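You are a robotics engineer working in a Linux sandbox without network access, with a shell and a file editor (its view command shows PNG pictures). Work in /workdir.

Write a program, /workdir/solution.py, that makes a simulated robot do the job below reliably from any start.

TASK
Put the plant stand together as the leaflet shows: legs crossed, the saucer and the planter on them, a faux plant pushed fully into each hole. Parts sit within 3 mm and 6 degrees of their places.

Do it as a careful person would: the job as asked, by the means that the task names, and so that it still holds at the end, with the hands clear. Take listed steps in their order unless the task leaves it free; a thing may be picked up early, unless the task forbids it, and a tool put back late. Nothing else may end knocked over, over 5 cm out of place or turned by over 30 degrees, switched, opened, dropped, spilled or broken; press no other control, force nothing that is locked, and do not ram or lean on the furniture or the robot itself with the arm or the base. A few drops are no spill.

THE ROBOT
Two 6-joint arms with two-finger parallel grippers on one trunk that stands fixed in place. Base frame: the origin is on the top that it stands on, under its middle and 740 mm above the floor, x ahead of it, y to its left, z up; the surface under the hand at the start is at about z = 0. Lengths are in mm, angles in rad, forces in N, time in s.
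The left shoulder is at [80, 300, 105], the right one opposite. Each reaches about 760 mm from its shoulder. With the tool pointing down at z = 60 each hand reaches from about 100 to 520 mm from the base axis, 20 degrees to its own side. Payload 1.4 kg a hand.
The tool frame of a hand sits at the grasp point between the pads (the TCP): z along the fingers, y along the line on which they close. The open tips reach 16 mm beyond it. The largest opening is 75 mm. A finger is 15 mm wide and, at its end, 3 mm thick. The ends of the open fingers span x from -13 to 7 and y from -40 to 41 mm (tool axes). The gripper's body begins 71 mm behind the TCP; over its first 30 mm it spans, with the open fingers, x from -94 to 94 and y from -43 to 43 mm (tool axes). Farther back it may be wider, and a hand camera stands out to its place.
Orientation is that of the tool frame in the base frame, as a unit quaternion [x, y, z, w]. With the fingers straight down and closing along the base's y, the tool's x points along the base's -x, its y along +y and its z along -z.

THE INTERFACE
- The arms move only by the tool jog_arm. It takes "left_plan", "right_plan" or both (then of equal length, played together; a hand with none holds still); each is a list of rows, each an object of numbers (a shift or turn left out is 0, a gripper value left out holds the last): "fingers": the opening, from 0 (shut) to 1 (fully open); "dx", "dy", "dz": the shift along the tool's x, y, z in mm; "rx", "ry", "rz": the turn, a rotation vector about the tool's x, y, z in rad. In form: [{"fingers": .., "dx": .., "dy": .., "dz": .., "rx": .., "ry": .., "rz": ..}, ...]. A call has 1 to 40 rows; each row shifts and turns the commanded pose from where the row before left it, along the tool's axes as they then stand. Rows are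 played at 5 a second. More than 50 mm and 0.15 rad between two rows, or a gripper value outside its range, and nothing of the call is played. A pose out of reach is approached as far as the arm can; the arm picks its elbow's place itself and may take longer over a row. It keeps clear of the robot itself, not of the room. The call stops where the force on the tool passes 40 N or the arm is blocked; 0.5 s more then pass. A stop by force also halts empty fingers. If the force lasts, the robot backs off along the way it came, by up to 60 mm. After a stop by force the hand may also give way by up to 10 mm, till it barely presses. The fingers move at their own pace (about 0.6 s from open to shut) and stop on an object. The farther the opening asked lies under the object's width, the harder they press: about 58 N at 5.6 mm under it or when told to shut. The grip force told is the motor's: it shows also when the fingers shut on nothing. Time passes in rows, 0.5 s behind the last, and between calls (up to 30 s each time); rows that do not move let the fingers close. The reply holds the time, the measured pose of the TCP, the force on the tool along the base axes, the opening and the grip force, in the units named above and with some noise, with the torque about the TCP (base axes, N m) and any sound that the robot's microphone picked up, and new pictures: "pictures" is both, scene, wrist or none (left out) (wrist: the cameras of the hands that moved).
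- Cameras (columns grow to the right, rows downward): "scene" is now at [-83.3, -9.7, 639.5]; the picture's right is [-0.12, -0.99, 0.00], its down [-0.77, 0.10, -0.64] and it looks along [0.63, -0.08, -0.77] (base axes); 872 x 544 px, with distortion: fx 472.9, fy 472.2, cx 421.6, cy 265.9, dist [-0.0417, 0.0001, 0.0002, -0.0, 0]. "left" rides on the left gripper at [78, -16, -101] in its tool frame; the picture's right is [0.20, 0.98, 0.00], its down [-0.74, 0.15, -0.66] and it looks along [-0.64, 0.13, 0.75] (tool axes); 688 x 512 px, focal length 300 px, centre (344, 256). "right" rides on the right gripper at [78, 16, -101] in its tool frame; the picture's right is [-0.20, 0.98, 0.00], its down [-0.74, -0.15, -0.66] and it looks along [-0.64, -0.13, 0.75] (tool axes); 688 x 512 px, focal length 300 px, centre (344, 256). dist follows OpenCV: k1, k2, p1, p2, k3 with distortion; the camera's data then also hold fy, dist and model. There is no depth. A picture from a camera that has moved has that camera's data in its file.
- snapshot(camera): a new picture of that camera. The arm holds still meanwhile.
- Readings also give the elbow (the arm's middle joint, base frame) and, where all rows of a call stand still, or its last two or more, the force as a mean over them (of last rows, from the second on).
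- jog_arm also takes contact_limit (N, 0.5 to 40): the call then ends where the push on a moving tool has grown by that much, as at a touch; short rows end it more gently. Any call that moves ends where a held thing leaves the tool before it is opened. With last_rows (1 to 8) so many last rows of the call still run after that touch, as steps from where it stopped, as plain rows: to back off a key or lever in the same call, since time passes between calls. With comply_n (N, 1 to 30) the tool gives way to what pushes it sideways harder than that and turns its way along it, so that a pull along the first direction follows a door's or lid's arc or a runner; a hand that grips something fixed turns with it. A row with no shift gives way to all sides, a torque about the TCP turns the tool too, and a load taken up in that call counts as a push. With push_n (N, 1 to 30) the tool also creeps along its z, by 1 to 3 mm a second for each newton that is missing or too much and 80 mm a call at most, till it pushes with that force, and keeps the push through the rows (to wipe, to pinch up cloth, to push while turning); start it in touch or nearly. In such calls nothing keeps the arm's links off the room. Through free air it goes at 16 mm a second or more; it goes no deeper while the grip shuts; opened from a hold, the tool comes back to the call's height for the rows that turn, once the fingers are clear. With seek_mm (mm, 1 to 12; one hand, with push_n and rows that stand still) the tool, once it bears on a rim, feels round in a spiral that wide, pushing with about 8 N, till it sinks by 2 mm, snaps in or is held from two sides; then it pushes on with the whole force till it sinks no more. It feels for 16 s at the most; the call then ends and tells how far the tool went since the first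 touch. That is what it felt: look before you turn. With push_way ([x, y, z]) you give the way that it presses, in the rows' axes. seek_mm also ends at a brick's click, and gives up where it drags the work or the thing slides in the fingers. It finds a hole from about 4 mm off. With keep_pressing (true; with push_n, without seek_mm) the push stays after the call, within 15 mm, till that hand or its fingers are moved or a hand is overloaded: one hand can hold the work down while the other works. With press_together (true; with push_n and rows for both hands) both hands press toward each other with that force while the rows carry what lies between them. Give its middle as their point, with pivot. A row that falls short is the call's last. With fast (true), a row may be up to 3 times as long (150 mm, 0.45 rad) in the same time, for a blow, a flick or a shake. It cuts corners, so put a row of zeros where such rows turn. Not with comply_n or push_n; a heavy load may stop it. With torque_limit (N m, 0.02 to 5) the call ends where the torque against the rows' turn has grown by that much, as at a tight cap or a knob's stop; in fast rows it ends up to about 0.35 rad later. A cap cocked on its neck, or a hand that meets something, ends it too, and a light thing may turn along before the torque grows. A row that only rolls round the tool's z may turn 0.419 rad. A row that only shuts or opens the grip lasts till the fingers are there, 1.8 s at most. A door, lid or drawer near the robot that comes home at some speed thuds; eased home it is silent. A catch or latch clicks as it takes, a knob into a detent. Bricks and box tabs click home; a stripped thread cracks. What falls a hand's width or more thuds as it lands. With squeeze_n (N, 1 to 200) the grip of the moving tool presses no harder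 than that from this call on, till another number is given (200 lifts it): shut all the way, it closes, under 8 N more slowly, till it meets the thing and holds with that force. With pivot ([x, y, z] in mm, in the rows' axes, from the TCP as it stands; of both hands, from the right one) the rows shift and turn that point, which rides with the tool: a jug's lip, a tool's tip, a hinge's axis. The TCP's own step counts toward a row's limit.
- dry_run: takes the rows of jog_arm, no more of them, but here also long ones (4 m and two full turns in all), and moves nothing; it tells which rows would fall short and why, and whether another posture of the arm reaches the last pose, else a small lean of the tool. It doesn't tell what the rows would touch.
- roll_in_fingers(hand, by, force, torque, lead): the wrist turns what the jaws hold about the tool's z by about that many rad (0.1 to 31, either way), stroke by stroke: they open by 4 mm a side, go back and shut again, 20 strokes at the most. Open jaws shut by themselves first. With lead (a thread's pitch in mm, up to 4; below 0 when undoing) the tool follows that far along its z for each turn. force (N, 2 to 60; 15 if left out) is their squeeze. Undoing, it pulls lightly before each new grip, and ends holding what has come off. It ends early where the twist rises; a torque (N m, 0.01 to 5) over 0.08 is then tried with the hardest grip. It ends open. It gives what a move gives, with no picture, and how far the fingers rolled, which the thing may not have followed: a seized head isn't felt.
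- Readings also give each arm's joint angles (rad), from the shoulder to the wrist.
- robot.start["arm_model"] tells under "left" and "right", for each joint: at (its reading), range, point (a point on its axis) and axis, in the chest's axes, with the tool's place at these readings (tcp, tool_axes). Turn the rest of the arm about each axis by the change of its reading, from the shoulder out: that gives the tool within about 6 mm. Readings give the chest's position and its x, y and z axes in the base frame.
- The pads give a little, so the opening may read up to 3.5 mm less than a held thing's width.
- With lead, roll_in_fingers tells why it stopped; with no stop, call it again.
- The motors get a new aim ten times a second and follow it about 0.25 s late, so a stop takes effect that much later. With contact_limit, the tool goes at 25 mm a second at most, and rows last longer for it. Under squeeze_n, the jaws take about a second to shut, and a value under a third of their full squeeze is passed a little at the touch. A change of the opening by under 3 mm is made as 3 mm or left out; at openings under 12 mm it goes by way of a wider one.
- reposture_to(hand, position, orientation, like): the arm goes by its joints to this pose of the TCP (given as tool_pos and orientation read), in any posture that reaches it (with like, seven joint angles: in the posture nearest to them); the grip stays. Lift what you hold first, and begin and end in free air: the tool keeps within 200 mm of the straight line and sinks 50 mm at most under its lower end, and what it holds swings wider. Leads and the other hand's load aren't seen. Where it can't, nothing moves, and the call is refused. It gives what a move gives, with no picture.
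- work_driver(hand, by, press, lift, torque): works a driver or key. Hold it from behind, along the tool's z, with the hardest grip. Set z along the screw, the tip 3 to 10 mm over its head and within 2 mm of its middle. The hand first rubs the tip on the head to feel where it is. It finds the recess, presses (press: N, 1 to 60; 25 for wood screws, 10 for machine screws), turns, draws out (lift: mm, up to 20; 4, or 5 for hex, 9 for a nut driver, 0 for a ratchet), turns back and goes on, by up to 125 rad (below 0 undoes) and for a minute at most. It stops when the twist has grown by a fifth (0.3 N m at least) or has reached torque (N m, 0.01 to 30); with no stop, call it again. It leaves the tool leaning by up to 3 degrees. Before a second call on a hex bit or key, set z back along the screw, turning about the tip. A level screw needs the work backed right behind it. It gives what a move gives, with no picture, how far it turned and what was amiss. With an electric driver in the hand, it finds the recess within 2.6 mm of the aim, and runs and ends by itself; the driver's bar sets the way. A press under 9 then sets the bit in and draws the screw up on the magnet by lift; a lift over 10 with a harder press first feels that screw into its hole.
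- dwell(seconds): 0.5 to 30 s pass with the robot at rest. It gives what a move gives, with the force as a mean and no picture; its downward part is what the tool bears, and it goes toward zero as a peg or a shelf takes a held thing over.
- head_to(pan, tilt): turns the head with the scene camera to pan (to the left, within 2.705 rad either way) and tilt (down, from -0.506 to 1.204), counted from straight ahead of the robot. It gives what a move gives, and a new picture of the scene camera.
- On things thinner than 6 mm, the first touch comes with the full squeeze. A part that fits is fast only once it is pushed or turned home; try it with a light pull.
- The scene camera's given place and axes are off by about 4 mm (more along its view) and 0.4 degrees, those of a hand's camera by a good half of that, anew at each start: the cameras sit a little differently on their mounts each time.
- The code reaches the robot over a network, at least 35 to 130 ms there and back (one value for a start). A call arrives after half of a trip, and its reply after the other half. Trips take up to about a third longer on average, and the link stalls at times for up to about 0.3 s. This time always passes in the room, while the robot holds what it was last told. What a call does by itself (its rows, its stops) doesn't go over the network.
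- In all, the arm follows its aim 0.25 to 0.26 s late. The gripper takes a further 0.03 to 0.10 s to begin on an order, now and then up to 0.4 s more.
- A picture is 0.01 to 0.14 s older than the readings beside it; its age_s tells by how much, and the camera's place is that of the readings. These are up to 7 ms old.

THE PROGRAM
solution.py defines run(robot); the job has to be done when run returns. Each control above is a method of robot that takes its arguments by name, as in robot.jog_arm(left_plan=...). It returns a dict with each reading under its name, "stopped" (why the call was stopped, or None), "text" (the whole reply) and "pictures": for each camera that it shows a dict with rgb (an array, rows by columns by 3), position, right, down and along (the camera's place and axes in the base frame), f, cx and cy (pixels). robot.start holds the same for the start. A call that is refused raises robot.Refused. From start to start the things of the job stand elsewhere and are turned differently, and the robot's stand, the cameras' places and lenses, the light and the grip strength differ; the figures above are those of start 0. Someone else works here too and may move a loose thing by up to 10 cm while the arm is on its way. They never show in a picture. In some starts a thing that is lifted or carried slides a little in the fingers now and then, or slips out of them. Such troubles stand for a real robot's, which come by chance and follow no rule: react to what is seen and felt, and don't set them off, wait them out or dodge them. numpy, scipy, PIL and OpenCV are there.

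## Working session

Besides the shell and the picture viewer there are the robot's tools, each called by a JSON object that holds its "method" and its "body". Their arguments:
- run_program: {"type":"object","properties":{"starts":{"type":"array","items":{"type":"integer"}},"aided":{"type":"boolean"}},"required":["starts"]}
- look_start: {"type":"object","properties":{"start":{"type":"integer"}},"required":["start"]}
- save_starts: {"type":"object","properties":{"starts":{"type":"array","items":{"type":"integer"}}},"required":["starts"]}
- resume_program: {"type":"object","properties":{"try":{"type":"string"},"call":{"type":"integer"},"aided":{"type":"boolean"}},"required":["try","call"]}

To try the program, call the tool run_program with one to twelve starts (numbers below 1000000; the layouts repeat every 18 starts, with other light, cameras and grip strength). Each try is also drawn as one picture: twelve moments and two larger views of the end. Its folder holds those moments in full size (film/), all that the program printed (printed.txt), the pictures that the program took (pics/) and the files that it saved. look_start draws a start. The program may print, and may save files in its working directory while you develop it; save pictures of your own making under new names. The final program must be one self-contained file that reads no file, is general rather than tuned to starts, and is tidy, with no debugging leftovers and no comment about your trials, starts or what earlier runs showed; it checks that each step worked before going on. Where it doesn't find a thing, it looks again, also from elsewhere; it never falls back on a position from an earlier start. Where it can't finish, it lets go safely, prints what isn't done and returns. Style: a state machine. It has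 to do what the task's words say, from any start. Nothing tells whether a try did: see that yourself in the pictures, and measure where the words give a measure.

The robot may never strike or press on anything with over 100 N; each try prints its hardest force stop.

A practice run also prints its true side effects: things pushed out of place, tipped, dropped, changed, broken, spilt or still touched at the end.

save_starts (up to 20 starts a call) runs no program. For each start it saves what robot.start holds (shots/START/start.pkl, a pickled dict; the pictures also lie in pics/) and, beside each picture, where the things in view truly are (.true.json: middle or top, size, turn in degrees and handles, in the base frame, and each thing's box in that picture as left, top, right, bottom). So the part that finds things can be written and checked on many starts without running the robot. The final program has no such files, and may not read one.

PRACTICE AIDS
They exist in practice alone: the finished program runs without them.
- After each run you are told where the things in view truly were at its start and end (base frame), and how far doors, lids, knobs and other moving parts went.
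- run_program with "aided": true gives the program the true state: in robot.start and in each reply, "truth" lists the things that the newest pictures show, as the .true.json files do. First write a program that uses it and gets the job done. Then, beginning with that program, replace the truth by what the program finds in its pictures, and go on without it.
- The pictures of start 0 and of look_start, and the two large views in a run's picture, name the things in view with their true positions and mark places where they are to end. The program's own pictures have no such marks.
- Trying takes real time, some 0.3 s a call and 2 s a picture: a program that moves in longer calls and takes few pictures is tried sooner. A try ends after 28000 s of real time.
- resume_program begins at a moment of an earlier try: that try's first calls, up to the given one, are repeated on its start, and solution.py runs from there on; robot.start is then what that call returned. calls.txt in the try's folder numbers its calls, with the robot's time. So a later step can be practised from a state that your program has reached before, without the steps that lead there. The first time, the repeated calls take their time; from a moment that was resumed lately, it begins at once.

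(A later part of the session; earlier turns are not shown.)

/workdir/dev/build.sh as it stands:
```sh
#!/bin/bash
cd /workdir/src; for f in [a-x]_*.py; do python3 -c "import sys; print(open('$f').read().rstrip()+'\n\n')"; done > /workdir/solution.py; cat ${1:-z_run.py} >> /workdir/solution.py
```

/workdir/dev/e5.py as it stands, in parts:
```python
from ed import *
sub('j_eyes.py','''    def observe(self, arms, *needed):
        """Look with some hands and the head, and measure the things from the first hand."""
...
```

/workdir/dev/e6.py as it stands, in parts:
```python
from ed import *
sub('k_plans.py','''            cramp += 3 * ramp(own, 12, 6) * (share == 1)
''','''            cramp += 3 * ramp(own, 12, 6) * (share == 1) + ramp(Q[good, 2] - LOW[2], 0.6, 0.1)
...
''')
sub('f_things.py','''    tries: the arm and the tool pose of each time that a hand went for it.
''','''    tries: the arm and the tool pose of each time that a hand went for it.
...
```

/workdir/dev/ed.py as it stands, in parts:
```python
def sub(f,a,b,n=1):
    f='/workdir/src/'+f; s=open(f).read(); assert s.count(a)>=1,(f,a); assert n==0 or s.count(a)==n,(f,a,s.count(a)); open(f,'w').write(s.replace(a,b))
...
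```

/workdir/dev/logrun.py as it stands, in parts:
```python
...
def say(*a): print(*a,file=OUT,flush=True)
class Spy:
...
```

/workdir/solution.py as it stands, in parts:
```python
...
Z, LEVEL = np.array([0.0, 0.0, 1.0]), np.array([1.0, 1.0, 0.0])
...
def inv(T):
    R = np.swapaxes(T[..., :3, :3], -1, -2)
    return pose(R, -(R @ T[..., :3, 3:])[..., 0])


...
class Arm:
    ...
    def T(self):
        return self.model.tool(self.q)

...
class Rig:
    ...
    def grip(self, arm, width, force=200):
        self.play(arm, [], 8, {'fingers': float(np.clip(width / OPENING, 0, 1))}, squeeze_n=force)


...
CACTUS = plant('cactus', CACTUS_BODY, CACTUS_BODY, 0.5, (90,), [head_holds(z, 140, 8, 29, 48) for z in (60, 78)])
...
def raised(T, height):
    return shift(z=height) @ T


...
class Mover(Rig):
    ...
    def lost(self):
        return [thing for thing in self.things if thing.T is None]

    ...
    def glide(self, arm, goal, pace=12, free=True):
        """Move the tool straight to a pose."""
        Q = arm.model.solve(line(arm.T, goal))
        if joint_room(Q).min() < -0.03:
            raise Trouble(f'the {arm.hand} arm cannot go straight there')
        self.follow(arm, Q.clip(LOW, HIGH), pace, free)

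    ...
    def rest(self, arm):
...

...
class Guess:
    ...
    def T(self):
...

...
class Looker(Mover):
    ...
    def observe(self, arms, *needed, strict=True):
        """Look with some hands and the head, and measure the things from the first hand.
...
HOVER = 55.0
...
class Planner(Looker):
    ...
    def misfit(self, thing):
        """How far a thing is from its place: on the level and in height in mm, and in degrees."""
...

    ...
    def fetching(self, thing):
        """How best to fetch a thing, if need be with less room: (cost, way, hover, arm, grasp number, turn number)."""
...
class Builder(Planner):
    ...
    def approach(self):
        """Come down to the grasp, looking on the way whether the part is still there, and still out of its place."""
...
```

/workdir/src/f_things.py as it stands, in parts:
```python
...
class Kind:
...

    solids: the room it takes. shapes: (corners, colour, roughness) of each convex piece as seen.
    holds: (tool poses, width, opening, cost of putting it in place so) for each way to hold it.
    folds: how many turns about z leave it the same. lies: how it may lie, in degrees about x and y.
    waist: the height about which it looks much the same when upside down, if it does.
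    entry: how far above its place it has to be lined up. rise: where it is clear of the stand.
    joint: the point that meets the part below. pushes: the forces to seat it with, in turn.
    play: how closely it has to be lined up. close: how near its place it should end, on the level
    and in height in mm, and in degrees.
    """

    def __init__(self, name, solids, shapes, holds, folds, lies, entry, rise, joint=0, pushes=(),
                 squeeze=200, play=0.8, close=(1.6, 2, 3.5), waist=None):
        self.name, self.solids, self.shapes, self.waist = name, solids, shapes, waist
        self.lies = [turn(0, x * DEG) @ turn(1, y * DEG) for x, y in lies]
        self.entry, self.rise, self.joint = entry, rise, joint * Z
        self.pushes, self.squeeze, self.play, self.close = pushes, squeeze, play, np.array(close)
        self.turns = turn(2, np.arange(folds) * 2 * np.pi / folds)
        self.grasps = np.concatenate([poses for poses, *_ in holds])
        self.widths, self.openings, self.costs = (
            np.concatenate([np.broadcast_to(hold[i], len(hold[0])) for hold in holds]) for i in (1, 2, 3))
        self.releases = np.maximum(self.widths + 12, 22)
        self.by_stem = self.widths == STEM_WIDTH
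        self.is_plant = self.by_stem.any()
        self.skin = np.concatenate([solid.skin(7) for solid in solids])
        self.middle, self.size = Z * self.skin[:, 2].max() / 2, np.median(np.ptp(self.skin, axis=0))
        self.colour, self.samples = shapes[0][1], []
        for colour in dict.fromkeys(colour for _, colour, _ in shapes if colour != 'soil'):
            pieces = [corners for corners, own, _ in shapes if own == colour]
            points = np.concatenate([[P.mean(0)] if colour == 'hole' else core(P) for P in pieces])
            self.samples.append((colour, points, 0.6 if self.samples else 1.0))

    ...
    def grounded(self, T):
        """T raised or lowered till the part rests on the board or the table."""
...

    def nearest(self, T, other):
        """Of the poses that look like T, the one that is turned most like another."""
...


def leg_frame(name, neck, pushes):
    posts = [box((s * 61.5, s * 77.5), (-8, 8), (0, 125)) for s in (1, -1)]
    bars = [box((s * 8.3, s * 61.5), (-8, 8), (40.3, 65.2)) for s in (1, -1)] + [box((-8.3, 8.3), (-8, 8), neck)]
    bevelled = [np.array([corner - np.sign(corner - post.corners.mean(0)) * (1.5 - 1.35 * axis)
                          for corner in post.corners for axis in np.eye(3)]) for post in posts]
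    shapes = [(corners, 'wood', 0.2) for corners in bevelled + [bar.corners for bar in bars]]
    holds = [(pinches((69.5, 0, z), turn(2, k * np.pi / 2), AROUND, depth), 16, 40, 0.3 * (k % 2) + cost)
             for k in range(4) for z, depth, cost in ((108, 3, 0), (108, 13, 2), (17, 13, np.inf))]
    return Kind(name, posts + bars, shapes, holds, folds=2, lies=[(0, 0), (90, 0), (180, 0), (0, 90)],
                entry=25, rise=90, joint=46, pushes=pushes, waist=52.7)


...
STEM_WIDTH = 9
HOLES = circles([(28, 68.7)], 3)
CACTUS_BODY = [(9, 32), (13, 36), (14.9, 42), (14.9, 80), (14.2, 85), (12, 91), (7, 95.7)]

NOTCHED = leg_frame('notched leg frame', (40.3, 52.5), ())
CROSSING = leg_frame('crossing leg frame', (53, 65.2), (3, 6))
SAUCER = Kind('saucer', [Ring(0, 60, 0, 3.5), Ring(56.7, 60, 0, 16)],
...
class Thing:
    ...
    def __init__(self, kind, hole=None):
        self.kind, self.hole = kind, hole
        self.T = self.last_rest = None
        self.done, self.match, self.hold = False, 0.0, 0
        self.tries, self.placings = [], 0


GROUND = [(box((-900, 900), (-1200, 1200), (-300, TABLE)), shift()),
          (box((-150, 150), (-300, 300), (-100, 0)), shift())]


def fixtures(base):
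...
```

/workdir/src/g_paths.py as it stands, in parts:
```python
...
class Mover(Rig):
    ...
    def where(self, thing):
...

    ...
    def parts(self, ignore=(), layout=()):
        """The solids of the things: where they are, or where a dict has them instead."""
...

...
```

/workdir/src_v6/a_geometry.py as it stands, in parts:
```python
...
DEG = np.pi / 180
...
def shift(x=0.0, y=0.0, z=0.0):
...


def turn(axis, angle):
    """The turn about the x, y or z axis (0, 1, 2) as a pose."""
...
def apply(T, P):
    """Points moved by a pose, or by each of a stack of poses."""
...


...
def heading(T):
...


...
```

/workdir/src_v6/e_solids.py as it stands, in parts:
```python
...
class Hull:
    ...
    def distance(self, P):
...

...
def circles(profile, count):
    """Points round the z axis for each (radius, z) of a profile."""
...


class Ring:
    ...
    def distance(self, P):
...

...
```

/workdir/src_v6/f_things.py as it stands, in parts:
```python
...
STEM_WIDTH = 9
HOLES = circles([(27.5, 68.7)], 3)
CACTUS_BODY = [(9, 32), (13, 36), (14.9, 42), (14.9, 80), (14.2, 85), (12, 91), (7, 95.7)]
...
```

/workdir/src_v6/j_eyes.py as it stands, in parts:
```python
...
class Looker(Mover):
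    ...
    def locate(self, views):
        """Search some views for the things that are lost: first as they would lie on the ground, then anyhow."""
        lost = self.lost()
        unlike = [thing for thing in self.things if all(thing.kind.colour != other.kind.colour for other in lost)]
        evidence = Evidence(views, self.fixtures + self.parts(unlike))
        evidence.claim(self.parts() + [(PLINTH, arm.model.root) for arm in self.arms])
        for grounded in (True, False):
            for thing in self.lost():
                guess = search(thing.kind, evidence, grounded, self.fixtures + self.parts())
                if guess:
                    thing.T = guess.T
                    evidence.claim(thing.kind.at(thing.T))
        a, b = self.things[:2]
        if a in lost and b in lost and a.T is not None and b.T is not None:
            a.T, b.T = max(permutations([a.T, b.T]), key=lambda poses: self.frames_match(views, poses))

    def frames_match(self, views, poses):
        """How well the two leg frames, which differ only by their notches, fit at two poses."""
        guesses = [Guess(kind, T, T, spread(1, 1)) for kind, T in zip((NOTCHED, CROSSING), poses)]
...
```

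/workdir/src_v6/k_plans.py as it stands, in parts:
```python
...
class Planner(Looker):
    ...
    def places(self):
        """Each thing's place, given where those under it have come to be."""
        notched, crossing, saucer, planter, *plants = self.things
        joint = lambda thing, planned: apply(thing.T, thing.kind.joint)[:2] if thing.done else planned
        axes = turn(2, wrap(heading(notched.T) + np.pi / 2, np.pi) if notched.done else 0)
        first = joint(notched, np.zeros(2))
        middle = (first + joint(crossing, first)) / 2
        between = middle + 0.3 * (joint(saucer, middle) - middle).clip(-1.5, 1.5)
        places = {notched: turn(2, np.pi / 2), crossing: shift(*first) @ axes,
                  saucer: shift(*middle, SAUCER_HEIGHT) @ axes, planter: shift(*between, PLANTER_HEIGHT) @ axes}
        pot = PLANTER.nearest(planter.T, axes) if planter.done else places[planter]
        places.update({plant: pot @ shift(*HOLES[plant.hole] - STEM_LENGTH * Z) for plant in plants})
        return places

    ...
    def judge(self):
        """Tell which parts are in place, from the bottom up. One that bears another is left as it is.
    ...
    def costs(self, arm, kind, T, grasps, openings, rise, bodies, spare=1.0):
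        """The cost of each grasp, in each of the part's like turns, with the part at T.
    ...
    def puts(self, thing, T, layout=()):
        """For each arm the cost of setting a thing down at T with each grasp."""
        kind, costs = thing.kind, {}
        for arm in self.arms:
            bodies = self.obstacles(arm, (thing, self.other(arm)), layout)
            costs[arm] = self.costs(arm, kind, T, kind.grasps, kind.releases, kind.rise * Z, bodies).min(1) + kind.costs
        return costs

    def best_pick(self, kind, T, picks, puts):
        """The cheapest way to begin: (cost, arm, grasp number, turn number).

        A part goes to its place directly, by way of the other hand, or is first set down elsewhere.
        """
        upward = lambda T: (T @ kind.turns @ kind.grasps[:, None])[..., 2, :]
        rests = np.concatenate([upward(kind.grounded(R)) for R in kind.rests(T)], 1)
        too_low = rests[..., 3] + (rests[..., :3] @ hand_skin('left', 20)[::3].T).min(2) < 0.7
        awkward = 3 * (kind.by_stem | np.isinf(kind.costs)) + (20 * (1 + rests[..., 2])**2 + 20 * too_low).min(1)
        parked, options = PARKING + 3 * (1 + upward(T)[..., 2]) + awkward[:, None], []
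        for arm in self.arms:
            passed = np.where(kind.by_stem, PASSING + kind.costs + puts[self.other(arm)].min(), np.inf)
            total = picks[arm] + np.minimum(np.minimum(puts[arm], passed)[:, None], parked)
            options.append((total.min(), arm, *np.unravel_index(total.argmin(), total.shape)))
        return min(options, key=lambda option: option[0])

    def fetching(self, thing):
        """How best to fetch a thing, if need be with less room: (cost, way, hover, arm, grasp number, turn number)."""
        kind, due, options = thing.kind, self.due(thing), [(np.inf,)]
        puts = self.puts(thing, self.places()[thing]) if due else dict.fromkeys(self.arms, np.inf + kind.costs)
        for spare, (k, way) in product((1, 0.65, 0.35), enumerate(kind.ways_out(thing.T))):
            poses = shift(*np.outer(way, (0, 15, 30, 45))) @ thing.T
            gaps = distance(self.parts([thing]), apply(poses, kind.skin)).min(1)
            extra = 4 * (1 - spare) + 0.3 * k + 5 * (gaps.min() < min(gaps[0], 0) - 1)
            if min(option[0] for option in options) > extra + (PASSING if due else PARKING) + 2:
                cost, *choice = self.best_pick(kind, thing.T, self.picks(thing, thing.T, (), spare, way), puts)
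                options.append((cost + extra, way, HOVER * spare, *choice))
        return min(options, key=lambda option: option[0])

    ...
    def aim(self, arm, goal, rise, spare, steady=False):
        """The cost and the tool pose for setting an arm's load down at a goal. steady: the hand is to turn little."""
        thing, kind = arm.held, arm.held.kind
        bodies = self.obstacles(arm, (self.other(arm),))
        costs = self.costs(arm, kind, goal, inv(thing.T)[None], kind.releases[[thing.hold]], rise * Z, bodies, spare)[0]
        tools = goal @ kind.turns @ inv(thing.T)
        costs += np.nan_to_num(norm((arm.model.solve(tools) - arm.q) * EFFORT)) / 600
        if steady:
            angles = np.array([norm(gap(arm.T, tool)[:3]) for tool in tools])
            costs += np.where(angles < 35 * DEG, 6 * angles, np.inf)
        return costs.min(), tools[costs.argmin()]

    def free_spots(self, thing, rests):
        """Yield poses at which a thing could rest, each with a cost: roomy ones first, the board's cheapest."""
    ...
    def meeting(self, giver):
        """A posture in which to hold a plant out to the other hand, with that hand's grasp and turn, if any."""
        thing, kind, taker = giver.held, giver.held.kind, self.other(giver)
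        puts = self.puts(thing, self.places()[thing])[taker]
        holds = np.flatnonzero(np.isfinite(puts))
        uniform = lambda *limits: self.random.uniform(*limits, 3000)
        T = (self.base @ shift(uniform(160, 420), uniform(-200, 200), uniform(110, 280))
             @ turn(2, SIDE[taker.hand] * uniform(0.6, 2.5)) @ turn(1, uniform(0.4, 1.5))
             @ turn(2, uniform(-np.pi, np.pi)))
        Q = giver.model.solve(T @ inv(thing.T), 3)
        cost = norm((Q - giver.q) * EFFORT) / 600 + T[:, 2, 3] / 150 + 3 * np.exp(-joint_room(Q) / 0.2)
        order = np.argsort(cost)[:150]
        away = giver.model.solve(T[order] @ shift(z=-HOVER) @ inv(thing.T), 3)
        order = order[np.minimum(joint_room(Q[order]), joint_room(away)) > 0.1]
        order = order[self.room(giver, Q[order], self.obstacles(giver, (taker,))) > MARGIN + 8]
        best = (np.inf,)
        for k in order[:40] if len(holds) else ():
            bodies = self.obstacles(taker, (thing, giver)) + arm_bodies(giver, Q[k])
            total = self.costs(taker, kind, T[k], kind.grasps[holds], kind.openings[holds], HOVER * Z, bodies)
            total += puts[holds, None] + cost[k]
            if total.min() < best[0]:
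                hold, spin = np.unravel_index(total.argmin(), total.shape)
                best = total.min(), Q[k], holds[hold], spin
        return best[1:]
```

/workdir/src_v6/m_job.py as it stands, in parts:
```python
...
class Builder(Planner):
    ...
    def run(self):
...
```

```bash
cd /workdir/dev; export OMP_NUM_THREADS=1 OPENBLAS_NUM_THREADS=1; python - <<'E'
from ed import *
sub('j_eyes.py','''        if a in lost and b in lost and a.T is not None and b.T is not None:
            a.T, b.T = max(permutations([a.T, b.T]), key=lambda poses: self.frames_match(views, poses))
''','''        if a in lost and b in lost and a.T is not None and b.T is not None:
            a.T, b.T = max(permutations([a.T, b.T]), key=lambda poses: self.frames_match(views, poses))
        if a in lost and a.T is not None:
            a.T = NOTCHED.nearest(a.T, FOOTING if a.last_rest is None else a.last_rest)
''')
sub('f_things.py','''HOLES = circles(''','''FOOTING = turn(2, np.pi / 2)
HOLES = circles(''')
sub('k_plans.py','places = {notched: turn(2, np.pi / 2),','places = {notched: FOOTING,')
sub('f_things.py','''    and in height in mm, and in degrees.
    """
''','''    and in height in mm, and in degrees. turn_costs: the cost of putting it in place in each like turn.
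    """
''')
sub('f_things.py','squeeze=200, play=0.8, close=(1.6, 2, 3.5), waist=None):','squeeze=200, play=0.8, close=(1.6, 2, 3.5), waist=None, turn_costs=0):')
sub('f_things.py','self.turns = turn(2, np.arange(folds) * 2 * np.pi / folds)','self.turns, self.turn_costs = turn(2, np.arange(folds) * 2 * np.pi / folds), np.array(turn_costs)')
sub('f_things.py','def leg_frame(name, neck, pushes):','def leg_frame(name, neck, **options):')
sub('f_things.py','entry=25, rise=90, joint=46, pushes=pushes, waist=52.7)','entry=25, rise=90, joint=46, waist=52.7, **options)')
sub('f_things.py',"(40.3, 52.5), ())","(40.3, 52.5), turn_costs=(0, 7))")
sub('f_things.py',"(53, 65.2), (3, 6))","(53, 65.2), pushes=(3, 6))")
sub('k_plans.py','''            costs[arm] = self.costs(arm, kind, T, kind.grasps, kind.releases, kind.rise * Z, bodies).min(1) + kind.costs
''','''            each = self.costs(arm, kind, T, kind.grasps, kind.releases, kind.rise * Z, bodies)
            costs[arm] = (each + kind.turn_costs).min(1) + kind.costs
''')
sub('k_plans.py','''            costs += np.where(angles < 35 * DEG, 6 * angles, np.inf)
        return costs.min(), tools[costs.argmin()]
''','''            costs += np.where(angles < 35 * DEG, 6 * angles, np.inf)
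        best = np.argmin(costs + kind.turn_costs)
        return costs[best], tools[best]
''')
E
cat > u3.py <<'E'
"""Offline: the notched frame has fallen over; which way round does it end?"""
from sim import *
import io,contextlib
class Stop(Dry):
    def choose(s):
        s.judge(); return None if s.things[0].done else super().choose()
rng=np.random.default_rng(2)
for k in range(int(sys.argv[1])):
    n=[16,1,3,4,6,14,8,7,5,13,0,2][k%12]; d=Stop(n); c=d.things[0]; others=d.fixtures+d.parts([c])
    for i in range(200):
        s=rng.choice([-1,1]); c.T=NOTCHED.grounded(shift(*rng.normal(0,12,2))@turn(2,rng.normal(0,.3))@FOOTING@turn(0,s*np.pi/2))
        if distance(others,apply(c.T,NOTCHED.skin)).min()>1: break
    else: continue
    out=io.StringIO()
    with contextlib.redirect_stdout(out): d.run()
    print(n,s,c.done,round(heading(c.T)/DEG),' | '.join(d.log),out.getvalue().split('\n')[:-2][:2],flush=True)
E
time python u3.py 24; grep -n "last_rest" ../src/*.py
```

```text
16 1 True 90 cact:L 90/0 c9.3 p1.22 | PARK[ 35. 161.] | notc:L 90/0 c10.3 p0.70 | PARK[-134.  309.] | notc:L 80/13 c3.8 p1.66 e2.23 []
1 -1 True -90 notc:R 80/10 c3.1 p1.15 e0.87 []
3 1 True 90 notc:L 100/10 c10.3 p0.67 | PARK[-302.   18.] | notc:L 80/14 c4.2 p1.98 e2.23 []
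4 1 True 90 notc:L 100/10 c10.4 p0.51 | PARK[-206.  415.] | notc:L 80/10 c3.8 p1.64 e2.23 []
6 -1 True -90 notc:L 70/20 c3.4 p1.71 e2.03 []
14 -1 True -90 notc:R 80/10 c3.1 p0.90 e0.87 []
8 1 True 90 cact:L 90/0 c9.3 p1.42 | PARK[-208.   46.] | notc:R 90/0 c11.3 p0.68 | PARK[ 158. -262.] | notc:R 80/10 c3.6 p0.68 e1.19 []
7 1 True 90 cact:R 90/0 c9.3 p1.41 | PARK[-261.  127.] | notc:R 100/10 c11.1 p0.84 | PARK[ -26. -334.] | notc:R 100/9 c9.3 p0.73 | PARK[-296.  -76.] | notc:L 70/24 c3.3 p1.77 e1.43 []
5 -1 True -90 cact:L 90/0 c9.3 p0.76 | PARK[ 53. 140.] | notc:L 90/0 c10.4 p1.79 | PARK[-175.  372.] | notc:L 70/20 c2.9 p1.85 e2.13 []
13 1 True 90 cact:L 90/0 c9.3 p1.35 | PARK[-209.   46.] | notc:L 100/10 c12.4 p0.76 | PARK[-203.  397.] | notc:L 80/11 c3.8 p1.68 e2.23 []
0 -1 True -90 cact:R 80/10 c9.5 p0.73 | PARK[ -9. 128.] | notc:L 90/0 c10.5 p1.43 | PARK[-246.  -37.] | notc:L 70/20 c4.0 p1.51 e1.79 []
2 -1 True -90 cact:L 90/0 c9.3 p0.96 | PARK[ 18. 132.] | notc:R 80/10 c3.1 p1.01 e0.87 []
16 1 True 90 cact:L 90/0 c9.3 p1.22 | PARK[ 18. 132.] | notc:L 90/0 c11.6 p0.61 | PARK[-253.   92.] | notc:L 80/13 c3.7 p1.52 e2.23 []
1 1 True 90 notc:L 90/0 c12.3 p0.81 | PARK[-302.   17.] | notc:L 80/14 c4.0 p1.98 e2.23 []
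3 -1 True -90 notc:R 80/10 c3.2 p1.34 e0.87 []
4 -1 True -90 notc:R 80/10 c3.4 p1.10 e0.87 []
6 -1 True -90 notc:R 80/10 c3.1 p1.04 e0.87 []
14 -1 True -90 notc:L 90/0 c9.7 p1.66 | PARK[-208.  409.] | notc:L 90/6 c10.4 p2.10 | PARK[-120.  295.] | notc:L 70/21 c2.8 p1.78 e2.03 []
8 1 True 90 cact:L 90/0 c9.3 p1.42 | PARK[-208.   46.] | notc:R 90/0 c11.1 p0.79 | PARK[ 161. -315.] | notc:R 80/10 c3.6 p0.93 e1.19 []
7 1 True 90 cact:R 90/0 c9.3 p1.41 | PARK[  56. -162.] | notc:R 100/10 c10.0 p0.61 | PARK[-98.   9.] | notc:R 80/10 c1.3 p2.10 e1.86 []
5 1 True 90 cact:L 90/0 c9.3 p0.76 | PARK[ 53. 140.] | notc:L 90/0 c9.6 p0.83 | PARK[-111.  290.] | notc:L 80/12 c4.1 p1.39 e2.31 []
13 1 True 90 cact:L 90/0 c9.3 p1.39 | PARK[-209.   46.] | notc:L 100/10 c11.0 p0.71 | PARK[-203.  397.] | notc:L 80/11 c3.8 p1.68 e2.23 []
0 -1 True -90 cact:R 80/10 c9.5 p0.73 | PARK[ -9. 128.] | notc:R 70/20 c3.4 p1.79 e1.21 []
2 -1 True -90 cact:L 90/0 c9.3 p0.96 | PARK[ 18. 132.] | notc:R 80/10 c3.8 p0.55 e0.87 | NOVIEW []
../src/f_things.py:141:        self.T = self.last_rest = None
../src/j_eyes.py:148:                thing.T, thing.last_rest, thing.done = None, thing.T, False
../src/j_eyes.py:178:            a.T = NOTCHED.nearest(a.T, FOOTING if a.last_rest is None else a.last_rest)
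../src/k_plans.py:221:        for rests in (kind.rests(thing.last_rest), kind.lies[:1 + (kind is SUCCULENT)]):
../src/k_plans.py:230:        return thing.last_rest @ inv(thing.T)
../src/m_job.py:55:        last, views = self.lost()[0].last_rest, []
../src/m_job.py:125:        thing.last_rest = thing.last_rest if giver else thing.T
../src/m_job.py:323:                thing.T, thing.last_rest, arm.held = None, self.where(thing), None
real	2m57.696s
user	2m54.655s
sys	0m1.199s
```

```bash
cd /workdir/dev; export OMP_NUM_THREADS=1 OPENBLAS_NUM_THREADS=1; cp ../src_v6/f_things.py ../src_v6/k_plans.py ../src/; python - <<'E'
from ed import *
sub('f_things.py','circles([(27.5, 68.7)], 3)','circles([(28, 68.7)], 3)')
sub('f_things.py','''HOLES = circles(''','''FOOTING = turn(2, np.pi / 2)
HOLES = circles(''')
sub('k_plans.py','places = {notched: turn(2, np.pi / 2),','places = {notched: FOOTING,')
sub('f_things.py','''        self.tries, self.placings = [], 0
''','''        self.tries, self.placings = [], 0

    @property
    def keeps_turn(self):
        """Whether it is to be set back the way round it stood: the notched frame is, unless that proves hard."""
        return self.kind is NOTCHED and len(self.tries) < 5
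''')
sub('k_plans.py','''        """For each arm the cost of setting a thing down at T with each grasp."""''','''        """For each arm the costs of setting a thing down at T with each grasp, taken in each like turn."""''')
sub('k_plans.py','''            costs[arm] = self.costs(arm, kind, T, kind.grasps, kind.releases, kind.rise * Z, bodies).min(1) + kind.costs
''','''            each = self.costs(arm, kind, T, kind.grasps, kind.releases, kind.rise * Z, bodies) + kind.costs[:, None]
            costs[arm] = each if thing.keeps_turn else each.min(1, keepdims=True)
''')
sub('k_plans.py','np.minimum(np.minimum(puts[arm], passed)[:, None], parked)','np.minimum(np.minimum(puts[arm], passed[:, None]), parked)')
sub('k_plans.py','dict.fromkeys(self.arms, np.inf + kind.costs)','dict.fromkeys(self.arms, np.array(np.inf))')
sub('k_plans.py','total += puts[holds, None] + cost[k]','total += puts[holds] + cost[k]')
sub('k_plans.py','''            costs += np.where(angles < 35 * DEG, 6 * angles, np.inf)
''','''            costs += np.where(angles < 35 * DEG, 6 * angles, np.inf)
        if thing.keeps_turn:
            costs[1:] = np.inf
''')
E
(python sim.py "range(18)" > s_all.txt 2>&1 &); time python u3.py 24; sleep 20; cut -c1-330 s_all.txt | grep -v "^The plant stand is put"; grep -c "^The plant stand is put" s_all.txt
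```

```text
< truncated: earlier output is in /tmp/bash_jobs.1000/09c6a7a5674e/stdout >
ARK[100. 129.] | cact:L 90/2 c9.6 p1.13 | PARK[106.  64.] | cact:L 100/11 c10.2 p0.93 | PARK[ 49. 151.] | cact:L 100/8 c10.1 p0.78 | PARK[107. -69.] []
8 1 True 90 cact:L 90/0 c9.3 p1.42 | PARK[-208.   46.] | notc:R 80/10 c3.4 p0.57 e1.84 []
7 1 True 90 cact:R 90/0 c9.3 p1.41 | PARK[-261.  127.] | notc:R 100/10 c11.1 p0.84 | PARK[ -26. -334.] | notc:R 100/9 c9.3 p0.73 | PARK[-296.  -76.] | notc:L 70/24 c3.3 p1.77 e1.43 []
5 -1 True 90 cact:L 90/0 c9.3 p0.76 | PARK[ 53. 140.] | notc:L 90/0 c10.4 p1.79 | PARK[ -8. -10.] | notc:L 80/6 c12.7 p1.89 | PARK[-178.  323.] | notc:L 20/17 c9.1 p1.26 | PARK[-237.  -84.] | notc:L 30/29 c0.7 p1.41 e1.36 []
13 1 True 90 cact:L 90/0 c9.3 p1.35 | PARK[-209.   46.] | notc:L 100/10 c12.4 p0.76 | PARK[-203.  397.] | notc:L 70/20 c2.7 p2.03 e1.67 []
0 -1 False 101 cact:R 80/10 c9.5 p0.73 | PARK[ -9. 128.] | notc:L 90/0 c10.5 p1.43 | PARK[ 2. 13.] | notc:R 90/2 c11.5 p0.80 | PARK[ 1. 11.] | notc:L 90/3 c11.5 p1.71 | PARK[-2. 15.] | cact:L 90/1 c9.6 p1.53 | PARK[ 52. 105.] | cact:L 90/2 c9.6 p1.07 | PARK[ 20. 197.] | cact:L 90/2 c9.9 p1.43 | PARK[ -1. 129.] | cact:L 80/9 c11.1 p1.45 | PARK[ 18. 116.] []
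2 -1 False 74 cact:L 90/0 c9.3 p0.96 | PARK[ 18. 132.] | notc:L 90/0 c9.9 p1.68 | PARK[-17.  14.] | notc:R 90/3 c10.4 p0.90 | PARK[-19.  11.] | sauc:L 0/0 c9.3 p2.07 | PARK[-63. 197.] | sauc:L 0/4 c10.0 p1.86 | PARK[-74. 208.] | sauc:L 10/8 c9.9 p1.84 | PARK[-68. 209.] | sauc:L 10/7 c9.8 p1.77 | PARK[-67. 202.] | sauc:L 20/19 c9.9 p2.12 | PARK[-70. 206.] | cact:L 90/2 c9.5 p0.77 | PARK[ 15. 144.] | cact:L 100/8 c10.6 p1.08 | PARK[103. 171.] | cact:L 100/9 c9.9 p0.74 | PARK[123. -27.] []
16 1 True 90 cact:L 90/0 c9.3 p1.22 | PARK[ 18. 132.] | notc:L 90/0 c11.6 p0.61 | PARK[-253.   92.] | notc:L 80/13 c3.7 p1.52 e2.23 []
1 1 True 90 notc:L 90/0 c12.3 p0.81 | PARK[-302.   17.] | notc:L 80/14 c4.0 p1.98 e2.23 []
3 -1 True 90 notc:L 90/0 c9.5 p1.69 | PARK[-14.   2.] | notc:R 80/7 c10.6 p0.31 | PARK[-227.   45.] | notc:L 30/31 c0.3 p1.70 e0.74 []
4 -1 False 78 notc:L 90/0 c9.5 p1.38 | PARK[ 6. 12.] | notc:R 90/2 c10.0 p0.87 | PARK[ 5. 10.] | notc:R 90/3 c10.6 p1.13 | PARK[3. 7.] | sauc:L 0/0 c9.6 p1.75 | PARK[ 52. 371.] | plan:L 0/0 c9.4 p1.18 | PARK[ 59. 202.] | plan:L 10/8 c9.4 p0.95 | PARK[ 71. 160.] | plan:L 10/9 c9.4 p1.23 | PARK[  5. 212.] | plan:L 10/7 c9.4 p1.30 | PARK[ 65. 214.] | plan:L 10/8 c9.6 p0.75 | PARK[ 68. 204.] | cact:L 90/0 c9.3 p1.71 | PARK[-76. 278.] | cact:L 90/4 c9.8 p1.89 | PARK[-96. 178.] | cact:L 90/4 c9.8 p1.86 | PARK[-47. 151.] | cact:L 90/3 c9.9 p1.73 | PARK[-38. 180.] | cact:L 90/3 c11.3 p1.66 | PARK[-221.  379.] []
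6 -1 False 74 notc:L 90/0 c9.8 p1.63 | PARK[-5.  8.] | notc:R 90/3 c10.3 p0.89 | PARK[-7.  5.] | sauc:L 0/0 c9.6 p1.75 | PARK[-54. 228.] | sauc:L 0/3 c9.7 p1.90 | PARK[-40. 211.] | sauc:L 0/4 c9.9 p1.80 | PARK[-35. 213.] | sauc:L 10/7 c10.3 p1.70 | PARK[-42. 213.] | sauc:L 20/19 c10.1 p2.05 | PARK[-36. 212.] | plan:L 0/0 c9.4 p1.10 | PARK[ 74. 371.] | cact:L 90/0 c9.4 p0.88 | PARK[102. 253.] []
14 -1 True 90 notc:L 90/0 c9.7 p1.66 | PARK[-2. -2.] | notc:R 80/8 c10.5 p0.65 | PARK[-27. 118.] | notc:L 60/60 c0.4 p1.89 e1.47 []
8 1 True 90 cact:L 90/0 c9.3 p1.42 | PARK[-208.   46.] | notc:R 80/10 c3.2 p0.69 e1.84 []
7 1 True 90 cact:R 90/0 c9.3 p1.41 | PARK[  56. -162.] | notc:R 100/10 c10.0 p0.61 | PARK[-98.   9.] | notc:R 80/10 c1.3 p2.10 e1.86 []
5 1 True 90 cact:L 90/0 c9.3 p0.76 | PARK[ 53. 140.] | notc:L 90/0 c9.6 p0.83 | PARK[-202.  397.] | notc:L 70/20 c2.8 p1.99 e1.95 []
13 1 True 90 cact:L 90/0 c9.3 p1.39 | PARK[-209.   46.] | notc:L 100/10 c11.0 p0.71 | PARK[-203.  397.] | notc:L 70/20 c2.7 p2.03 e1.67 []
0 -1 False 87 cact:R 80/10 c9.5 p0.73 | PARK[ -9. 128.] | notc:L 90/0 c10.5 p1.43 | PARK[ 1. 13.] | notc:R 90/3 c11.4 p0.59 | PARK[-1. 11.] | notc:R 90/3 c11.2 p1.45 | PARK[-4.  8.] | cact:L 90/1 c9.6 p1.53 | PARK[109.  85.] | cact:L 80/9 c9.8 p0.74 | PARK[130.  82.] | cact:L 80/8 c10.0 p0.89 | PARK[137. 175.] | cact:L 90/2 c9.7 p0.77 | PARK[ 37. 140.] []
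Still running in the background as job /tmp/bash_jobs.1000/09c6a7a5674e (pid 13436).
```

```bash
cd /workdir/dev; export OMP_NUM_THREADS=1 OPENBLAS_NUM_THREADS=1; for j in /tmp/bash_jobs.1000/09c6a7a5674e; do [ -f $j/rc ] || kill -- -$(cat $j/pid); done; pgrep -af "python (u3|sim)" 
cp ../src_v6/f_things.py ../src_v6/k_plans.py ../src_v6/j_eyes.py ../src/
python - <<'E'
from ed import *
sub('f_things.py','circles([(27.5, 68.7)], 3)','circles([(28, 68.7)], 3)')
E
diff -r ../src_v6 ../src; md5sum ../solution.py final_a.py
(timeout 520 python sim.py "range(18)" > s_all.txt 2>&1 &); timeout 300 python u3.py 12 | cut -c1-220; while pgrep -f "python sim.py" >/dev/null; do sleep 3; done; grep -c "^The plant stand is put" s_all.txt; grep -v "^The plant stand is put" s_all.txt | grep -v "^[0-9]"
```

```text
diff -r ../src_v6/f_things.py ../src/f_things.py
111c111
< HOLES = circles([(27.5, 68.7)], 3)
---
> HOLES = circles([(28, 68.7)], 3)
diff -r ../src_v6/g_paths.py ../src/g_paths.py
156,163c156,167
<         """Raise the tool. Where something is above it, first draw it back: by a given way or a better one."""
<         ways = np.array([Z, way, unit(way + Z), -arm.T[:3, 2], unit(unit(arm.T[:3, 3] * LEVEL) + 0.3 * Z)])
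<         Q = arm.model.solve(shift(*(ways[:, None] * np.arange(10, 61, 10)[:, None]).reshape(-1, 3).T) @ arm.T)
<         rooms, reached = np.full(len(Q), -30.0), joint_room(Q) > 0
<         rooms[reached] = self.room(arm, Q[reached], self.obstacles(arm, (self.other(arm),)))
<         rooms, reached = rooms.reshape(5, 6), reached.reshape(5, 6)
<         best = np.argmax(rooms.clip(None, 5).sum(1) - np.arange(5))
<         if best and reached[best].all() and (rooms[0, reached[0]] < 2).sum() > 1:
---
>         """Raise the tool. As long as something is above it, first draw it back: by a given way or a better one."""
>         bodies, lengths = self.obstacles(arm, (self.other(arm),))[len(GROUND):], np.arange(10, 61, 10)[:, None]
>         for _ in range(3):
>             outward = unit(arm.T[:3, 3] * LEVEL)
>             ways = unit(np.array([Z, way, way + Z, outward + 0.3 * Z, outward + 0.03 * Z, -arm.T[:3, 2]]))
>             Q = arm.model.solve(pose(None, (ways[:, None] * lengths).reshape(-1, 3)) @ arm.T)
>             rooms, reached = np.full(len(Q), -30.0), joint_room(Q) > 0
>             rooms[reached] = self.room(arm, Q[reached], bodies)
>             rooms, reached = rooms.reshape(len(ways), -1), reached.reshape(len(ways), -1)
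>             best = np.argmax(rooms.clip(None, 8).sum(1) - np.arange(len(ways)) - 100 * (ways[:, 2] < 0))
>             if not best or not reached[best].all() or (rooms[0, reached[0]] < 3).sum() < 2:
>                 break
d2016323b79710fff302149a6d241d80  ../solution.py
d2016323b79710fff302149a6d241d80  final_a.py
18
approach: no free way for the right arm
approach: no free way for the left armTraceback (most recent call last):
  File "/workdir/dev/u3.py", line 11, in <module>
    s=rng.choice([-1,1]); c.T=NOTCHED.grounded(shift(*rng.normal(0,12,2))@turn(2,rng.normal(0,.3))@FOOTING@turn(0,s*np.pi/2))
                                                                                                   ^^^^^^^
NameError: name 'FOOTING' is not defined
```

```bash
cd /workdir/dev; export OMP_NUM_THREADS=1 OPENBLAS_NUM_THREADS=1; sed -i 's/FOOTING/turn(2,np.pi\/2)/' u3.py; (timeout 200 python u3.py 8 | cut -c1-200 > u3.txt 2>&1 &)
cat > under.py <<'E'
class Under(Logged):
    staged=False
    def choose(s):
        if s.staged or s.lost(): return super().choose()
        s.staged=True; s.judge(); c=s.things[6]; T0=c.T; m=apply(T0,CACTUS.middle)*LEVEL
        for xy in ((1,7),(0,0),(-8,0),(8,0),(-15,5),(15,0)):
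            c.T=shift(*(np.r_[xy,0]-m))@T0
            if distance(s.parts([c]),apply(c.T,CACTUS.skin)).min()<4: continue
            cost,*choice=s.fetching(c)
            if np.isfinite(cost): break
        T1,c.T=c.T,T0
        if not np.isfinite(cost): say('NO STAGE'); return super().choose()
        s.way,s.height,s.arm,s.hold,spin=choice; s.way,s.height=Z,HOVER
        s.thing,s.grasp=c,CACTUS.turns[spin]@CACTUS.grasps[s.hold]; arm=s.arm
        s.approach(); s.grip(arm,0,20); arm.held,c.T,c.hold=c,inv(s.grasp),s.hold
        s.glide(arm,raised(T1@s.grasp,1),6,False)
        c.T,arm.held=s.where(c),None; s.grip(arm,CACTUS.openings[s.hold],20); s.back_away(arm,HOVER,choice[0]); s.observe([arm],c); s.rest(arm)
        say('STAGED',apply(c.T,CACTUS.middle)); return super().choose()
    def back_away(s,arm,height,way):
        p=arm.T[:3,3]; super().back_away(arm,height,way); say('  back_away',arm.T[:3,3]-p)
def run(robot):
    b=Under(Spy(robot))
    try: b.run()
    except Exception: traceback.print_exc(); say(traceback.format_exc())
    say('END',b.robot.clock,[(t.kind.name[:4],b.misfit(t)) for t in b.things] if not b.lost() else '')
E
cat logrun.py under.py > underrun.py; ./build.sh ../dev/underrun.py; python -m py_compile ../solution.py && echo ok; sleep 75; cat u3.txt
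```

```text
ok
16 1 True 90 cact:L 90/0 c9.3 p1.22 | PARK[ 35. 161.] | notc:L 90/0 c10.3 p0.70 | PARK[-203.  398.] | notc:L 70/21 c2.7 p2.03 e1.67 []
1 -1 True -90 notc:R 80/10 c3.1 p1.15 e0.87 []
3 1 True 90 notc:L 100/10 c10.3 p0.67 | PARK[-302.   18.] | notc:L 80/14 c4.2 p1.98 e2.23 []
4 1 True 90 notc:L 100/10 c10.4 p0.51 | PARK[-206.  415.] | notc:L 80/10 c2.7 p2.03 e1.88 []
6 -1 True -90 notc:R 70/20 c3.3 p0.57 e1.40 []
14 -1 True -90 notc:R 80/10 c3.1 p0.90 e0.87 []
8 1 True 90 cact:L 90/0 c9.3 p1.42 | PARK[-208.   46.] | notc:R 80/10 c3.4 p0.57 e1.84 []
7 1 True 90 cact:R 90/0 c9.3 p1.41 | PARK[-261.  127.] | notc:R 100/10 c11.1 p0.84 | PARK[ -26. -334.] | notc:R 100/9 c9.3 p0.73 | PARK[-296.  -76.] | notc:L 70/24 c3.3 p1.77 e1.43 []
```

{"method": "run_program", "body": {"starts": [106,103,97,90]}}

```text
start 106: the program ran to its end; ended at 781 s after 407 calls; force stops 0; side effects: none; picture: runs/035_start106/film.png
truly, at the start (base frame, mm): crossing leg frame middle [428.0, -97.0, 69.0], turned 0.0 degrees; gilt saucer middle [280.0, 332.0, 14.0], turned -119.0 degrees; white planter middle [446.0, 391.0, 47.0], turned -105.0 degrees; faux cactus middle [284.0, 78.0, 21.0], turned 48.0 degrees; faux succulent middle [208.0, -84.0, 29.0], turned -144.0 degrees; faux succulent middle [231.0, -181.0, 35.0], turned 25.0 degrees; notched leg frame middle [368.0, 103.0, 69.0], turned -90.0 degrees; plant stand leaflet middle [636.0, 349.0, 133.0], turned -90.0 degrees; planter project board middle [368.0, 103.0, 15.0], turned -90.0 degrees
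truly, at the end (base frame, mm): crossing leg frame middle [368.0, 103.0, 69.0], turned 0.0 degrees; gilt saucer middle [368.0, 103.0, 80.0], turned -167.0 degrees; white planter middle [368.0, 103.0, 117.0], turned 151.0 degrees; faux cactus middle [396.0, 103.0, 171.0], turned 9.0 degrees; faux succulent middle [354.0, 127.0, 151.0], turned -115.0 degrees; faux succulent middle [354.0, 78.0, 151.0], turned 90.0 degrees; notched leg frame middle [368.0, 103.0, 69.0], turned -90.0 degrees; planter project board middle [368.0, 103.0, 15.0], turned -90.0 degrees; plant stand leaflet middle [636.0, 349.0, 133.0], turned -90.0 degrees
The plant stand is put together.

start 103: the program ran to its end; ended at 906 s after 470 calls; force stops 0; side effects: none; picture: runs/035_start103/film.png
truly, at the start (base frame, mm): crossing leg frame middle [428.0, -97.0, 69.0], turned 0.0 degrees; gilt saucer middle [289.0, 354.0, 14.0], turned 75.0 degrees; white planter middle [433.0, 331.0, 47.0], turned 89.0 degrees; faux cactus middle [307.0, 108.0, 21.0], turned -16.0 degrees; faux succulent middle [144.0, -159.0, 29.0], turned -74.0 degrees; faux succulent middle [110.0, -73.0, 29.0], turned -101.0 degrees; notched leg frame middle [368.0, 103.0, 69.0], turned -90.0 degrees; planter project board middle [368.0, 103.0, 15.0], turned -90.0 degrees; plant stand leaflet middle [642.0, 348.0, 133.0], turned -91.0 degrees
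truly, at the end (base frame, mm): crossing leg frame middle [368.0, 104.0, 69.0], turned 0.0 degrees; gilt saucer middle [369.0, 105.0, 80.0], turned 62.0 degrees; white planter middle [368.0, 105.0, 117.0], turned 31.0 degrees; faux cactus middle [396.0, 105.0, 171.0], turned 27.0 degrees; faux succulent middle [354.0, 129.0, 151.0], turned -9.0 degrees; faux succulent middle [354.0, 80.0, 151.0], turned 123.0 degrees; notched leg frame middle [368.0, 103.0, 69.0], turned -90.0 degrees; planter project board middle [368.0, 103.0, 15.0], turned -90.0 degrees; plant stand leaflet middle [642.0, 348.0, 133.0], turned -91.0 degrees
choose: the cactus has moved
approach: the succulent is not where it was
The plant stand is put together.

start 97: the program ran to its end; ended at 809 s after 386 calls; force stops 0; side effects: none; picture: runs/035_start97/film.png
truly, at the start (base frame, mm): crossing leg frame middle [428.0, -297.0, 69.0], turned 0.0 degrees; gilt saucer middle [278.0, 107.0, 14.0], turned 38.0 degrees; white planter middle [448.0, 118.0, 47.0], turned -90.0 degrees; faux cactus middle [319.0, -98.0, 21.0], turned 36.0 degrees; faux succulent middle [225.0, -324.0, 35.0], turned 83.0 degrees; notched leg frame middle [368.0, -97.0, 69.0], turned -90.0 degrees; planter project board middle [368.0, -97.0, 15.0], turned -90.0 degrees; plant stand leaflet middle [649.0, 178.0, 133.0], turned -91.0 degrees
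truly, at the end (base frame, mm): crossing leg frame middle [369.0, -97.0, 69.0], turned 0.0 degrees; gilt saucer middle [368.0, -98.0, 80.0], turned 56.0 degrees; white planter middle [368.0, -98.0, 117.0], turned -90.0 degrees; faux cactus middle [378.0, -88.0, 20.0], turned 36.0 degrees; faux succulent middle [354.0, -123.0, 151.0], turned -171.0 degrees; faux succulent middle [354.0, -74.0, 151.0], turned -17.0 degrees; notched leg frame middle [368.0, -97.0, 69.0], turned -90.0 degrees; planter project board middle [368.0, -97.0, 15.0], turned -90.0 degrees
park: the succulent is not where it was
Not in place: cactus

start 90: the program ran to its end; ended at 839 s after 423 calls; force stops 0; side effects: none; picture: runs/035_start90/film.png
truly, at the start (base frame, mm): crossing leg frame middle [428.0, -197.0, 69.0], turned 0.0 degrees; gilt saucer middle [266.0, 264.0, 14.0], turned 158.0 degrees; white planter middle [435.0, 290.0, 47.0], turned 170.0 degrees; faux cactus middle [436.0, 11.0, 21.0], turned 13.0 degrees; faux succulent middle [256.0, -356.0, 29.0], turned 55.0 degrees; faux succulent middle [124.0, -200.0, 29.0], turned 85.0 degrees; plant stand leaflet middle [638.0, 262.0, 133.0], turned -90.0 degrees; notched leg frame middle [368.0, 3.0, 69.0], turned -90.0 degrees; planter project board middle [368.0, 3.0, 15.0], turned -90.0 degrees
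truly, at the end (base frame, mm): crossing leg frame middle [368.0, 2.0, 69.0], turned 0.0 degrees; gilt saucer middle [367.0, 2.0, 80.0], turned 113.0 degrees; white planter middle [367.0, 3.0, 117.0], turned 152.0 degrees; faux cactus middle [395.0, 4.0, 171.0], turned 107.0 degrees; faux succulent middle [354.0, -22.0, 151.0], turned -162.0 degrees; faux succulent middle [352.0, 27.0, 151.0], turned 165.0 degrees; notched leg frame middle [368.0, 3.0, 69.0], turned -90.0 degrees; plant stand leaflet middle [638.0, 262.0, 133.0], turned -90.0 degrees; planter project board middle [368.0, 3.0, 15.0], turned -90.0 degrees
choose: the cactus is not where it was
approach: the left arm was stopped: out of reach
approach: the hand does not get to the succulent
approach: the left arm was stopped: out of reach
The plant stand is put together.
```

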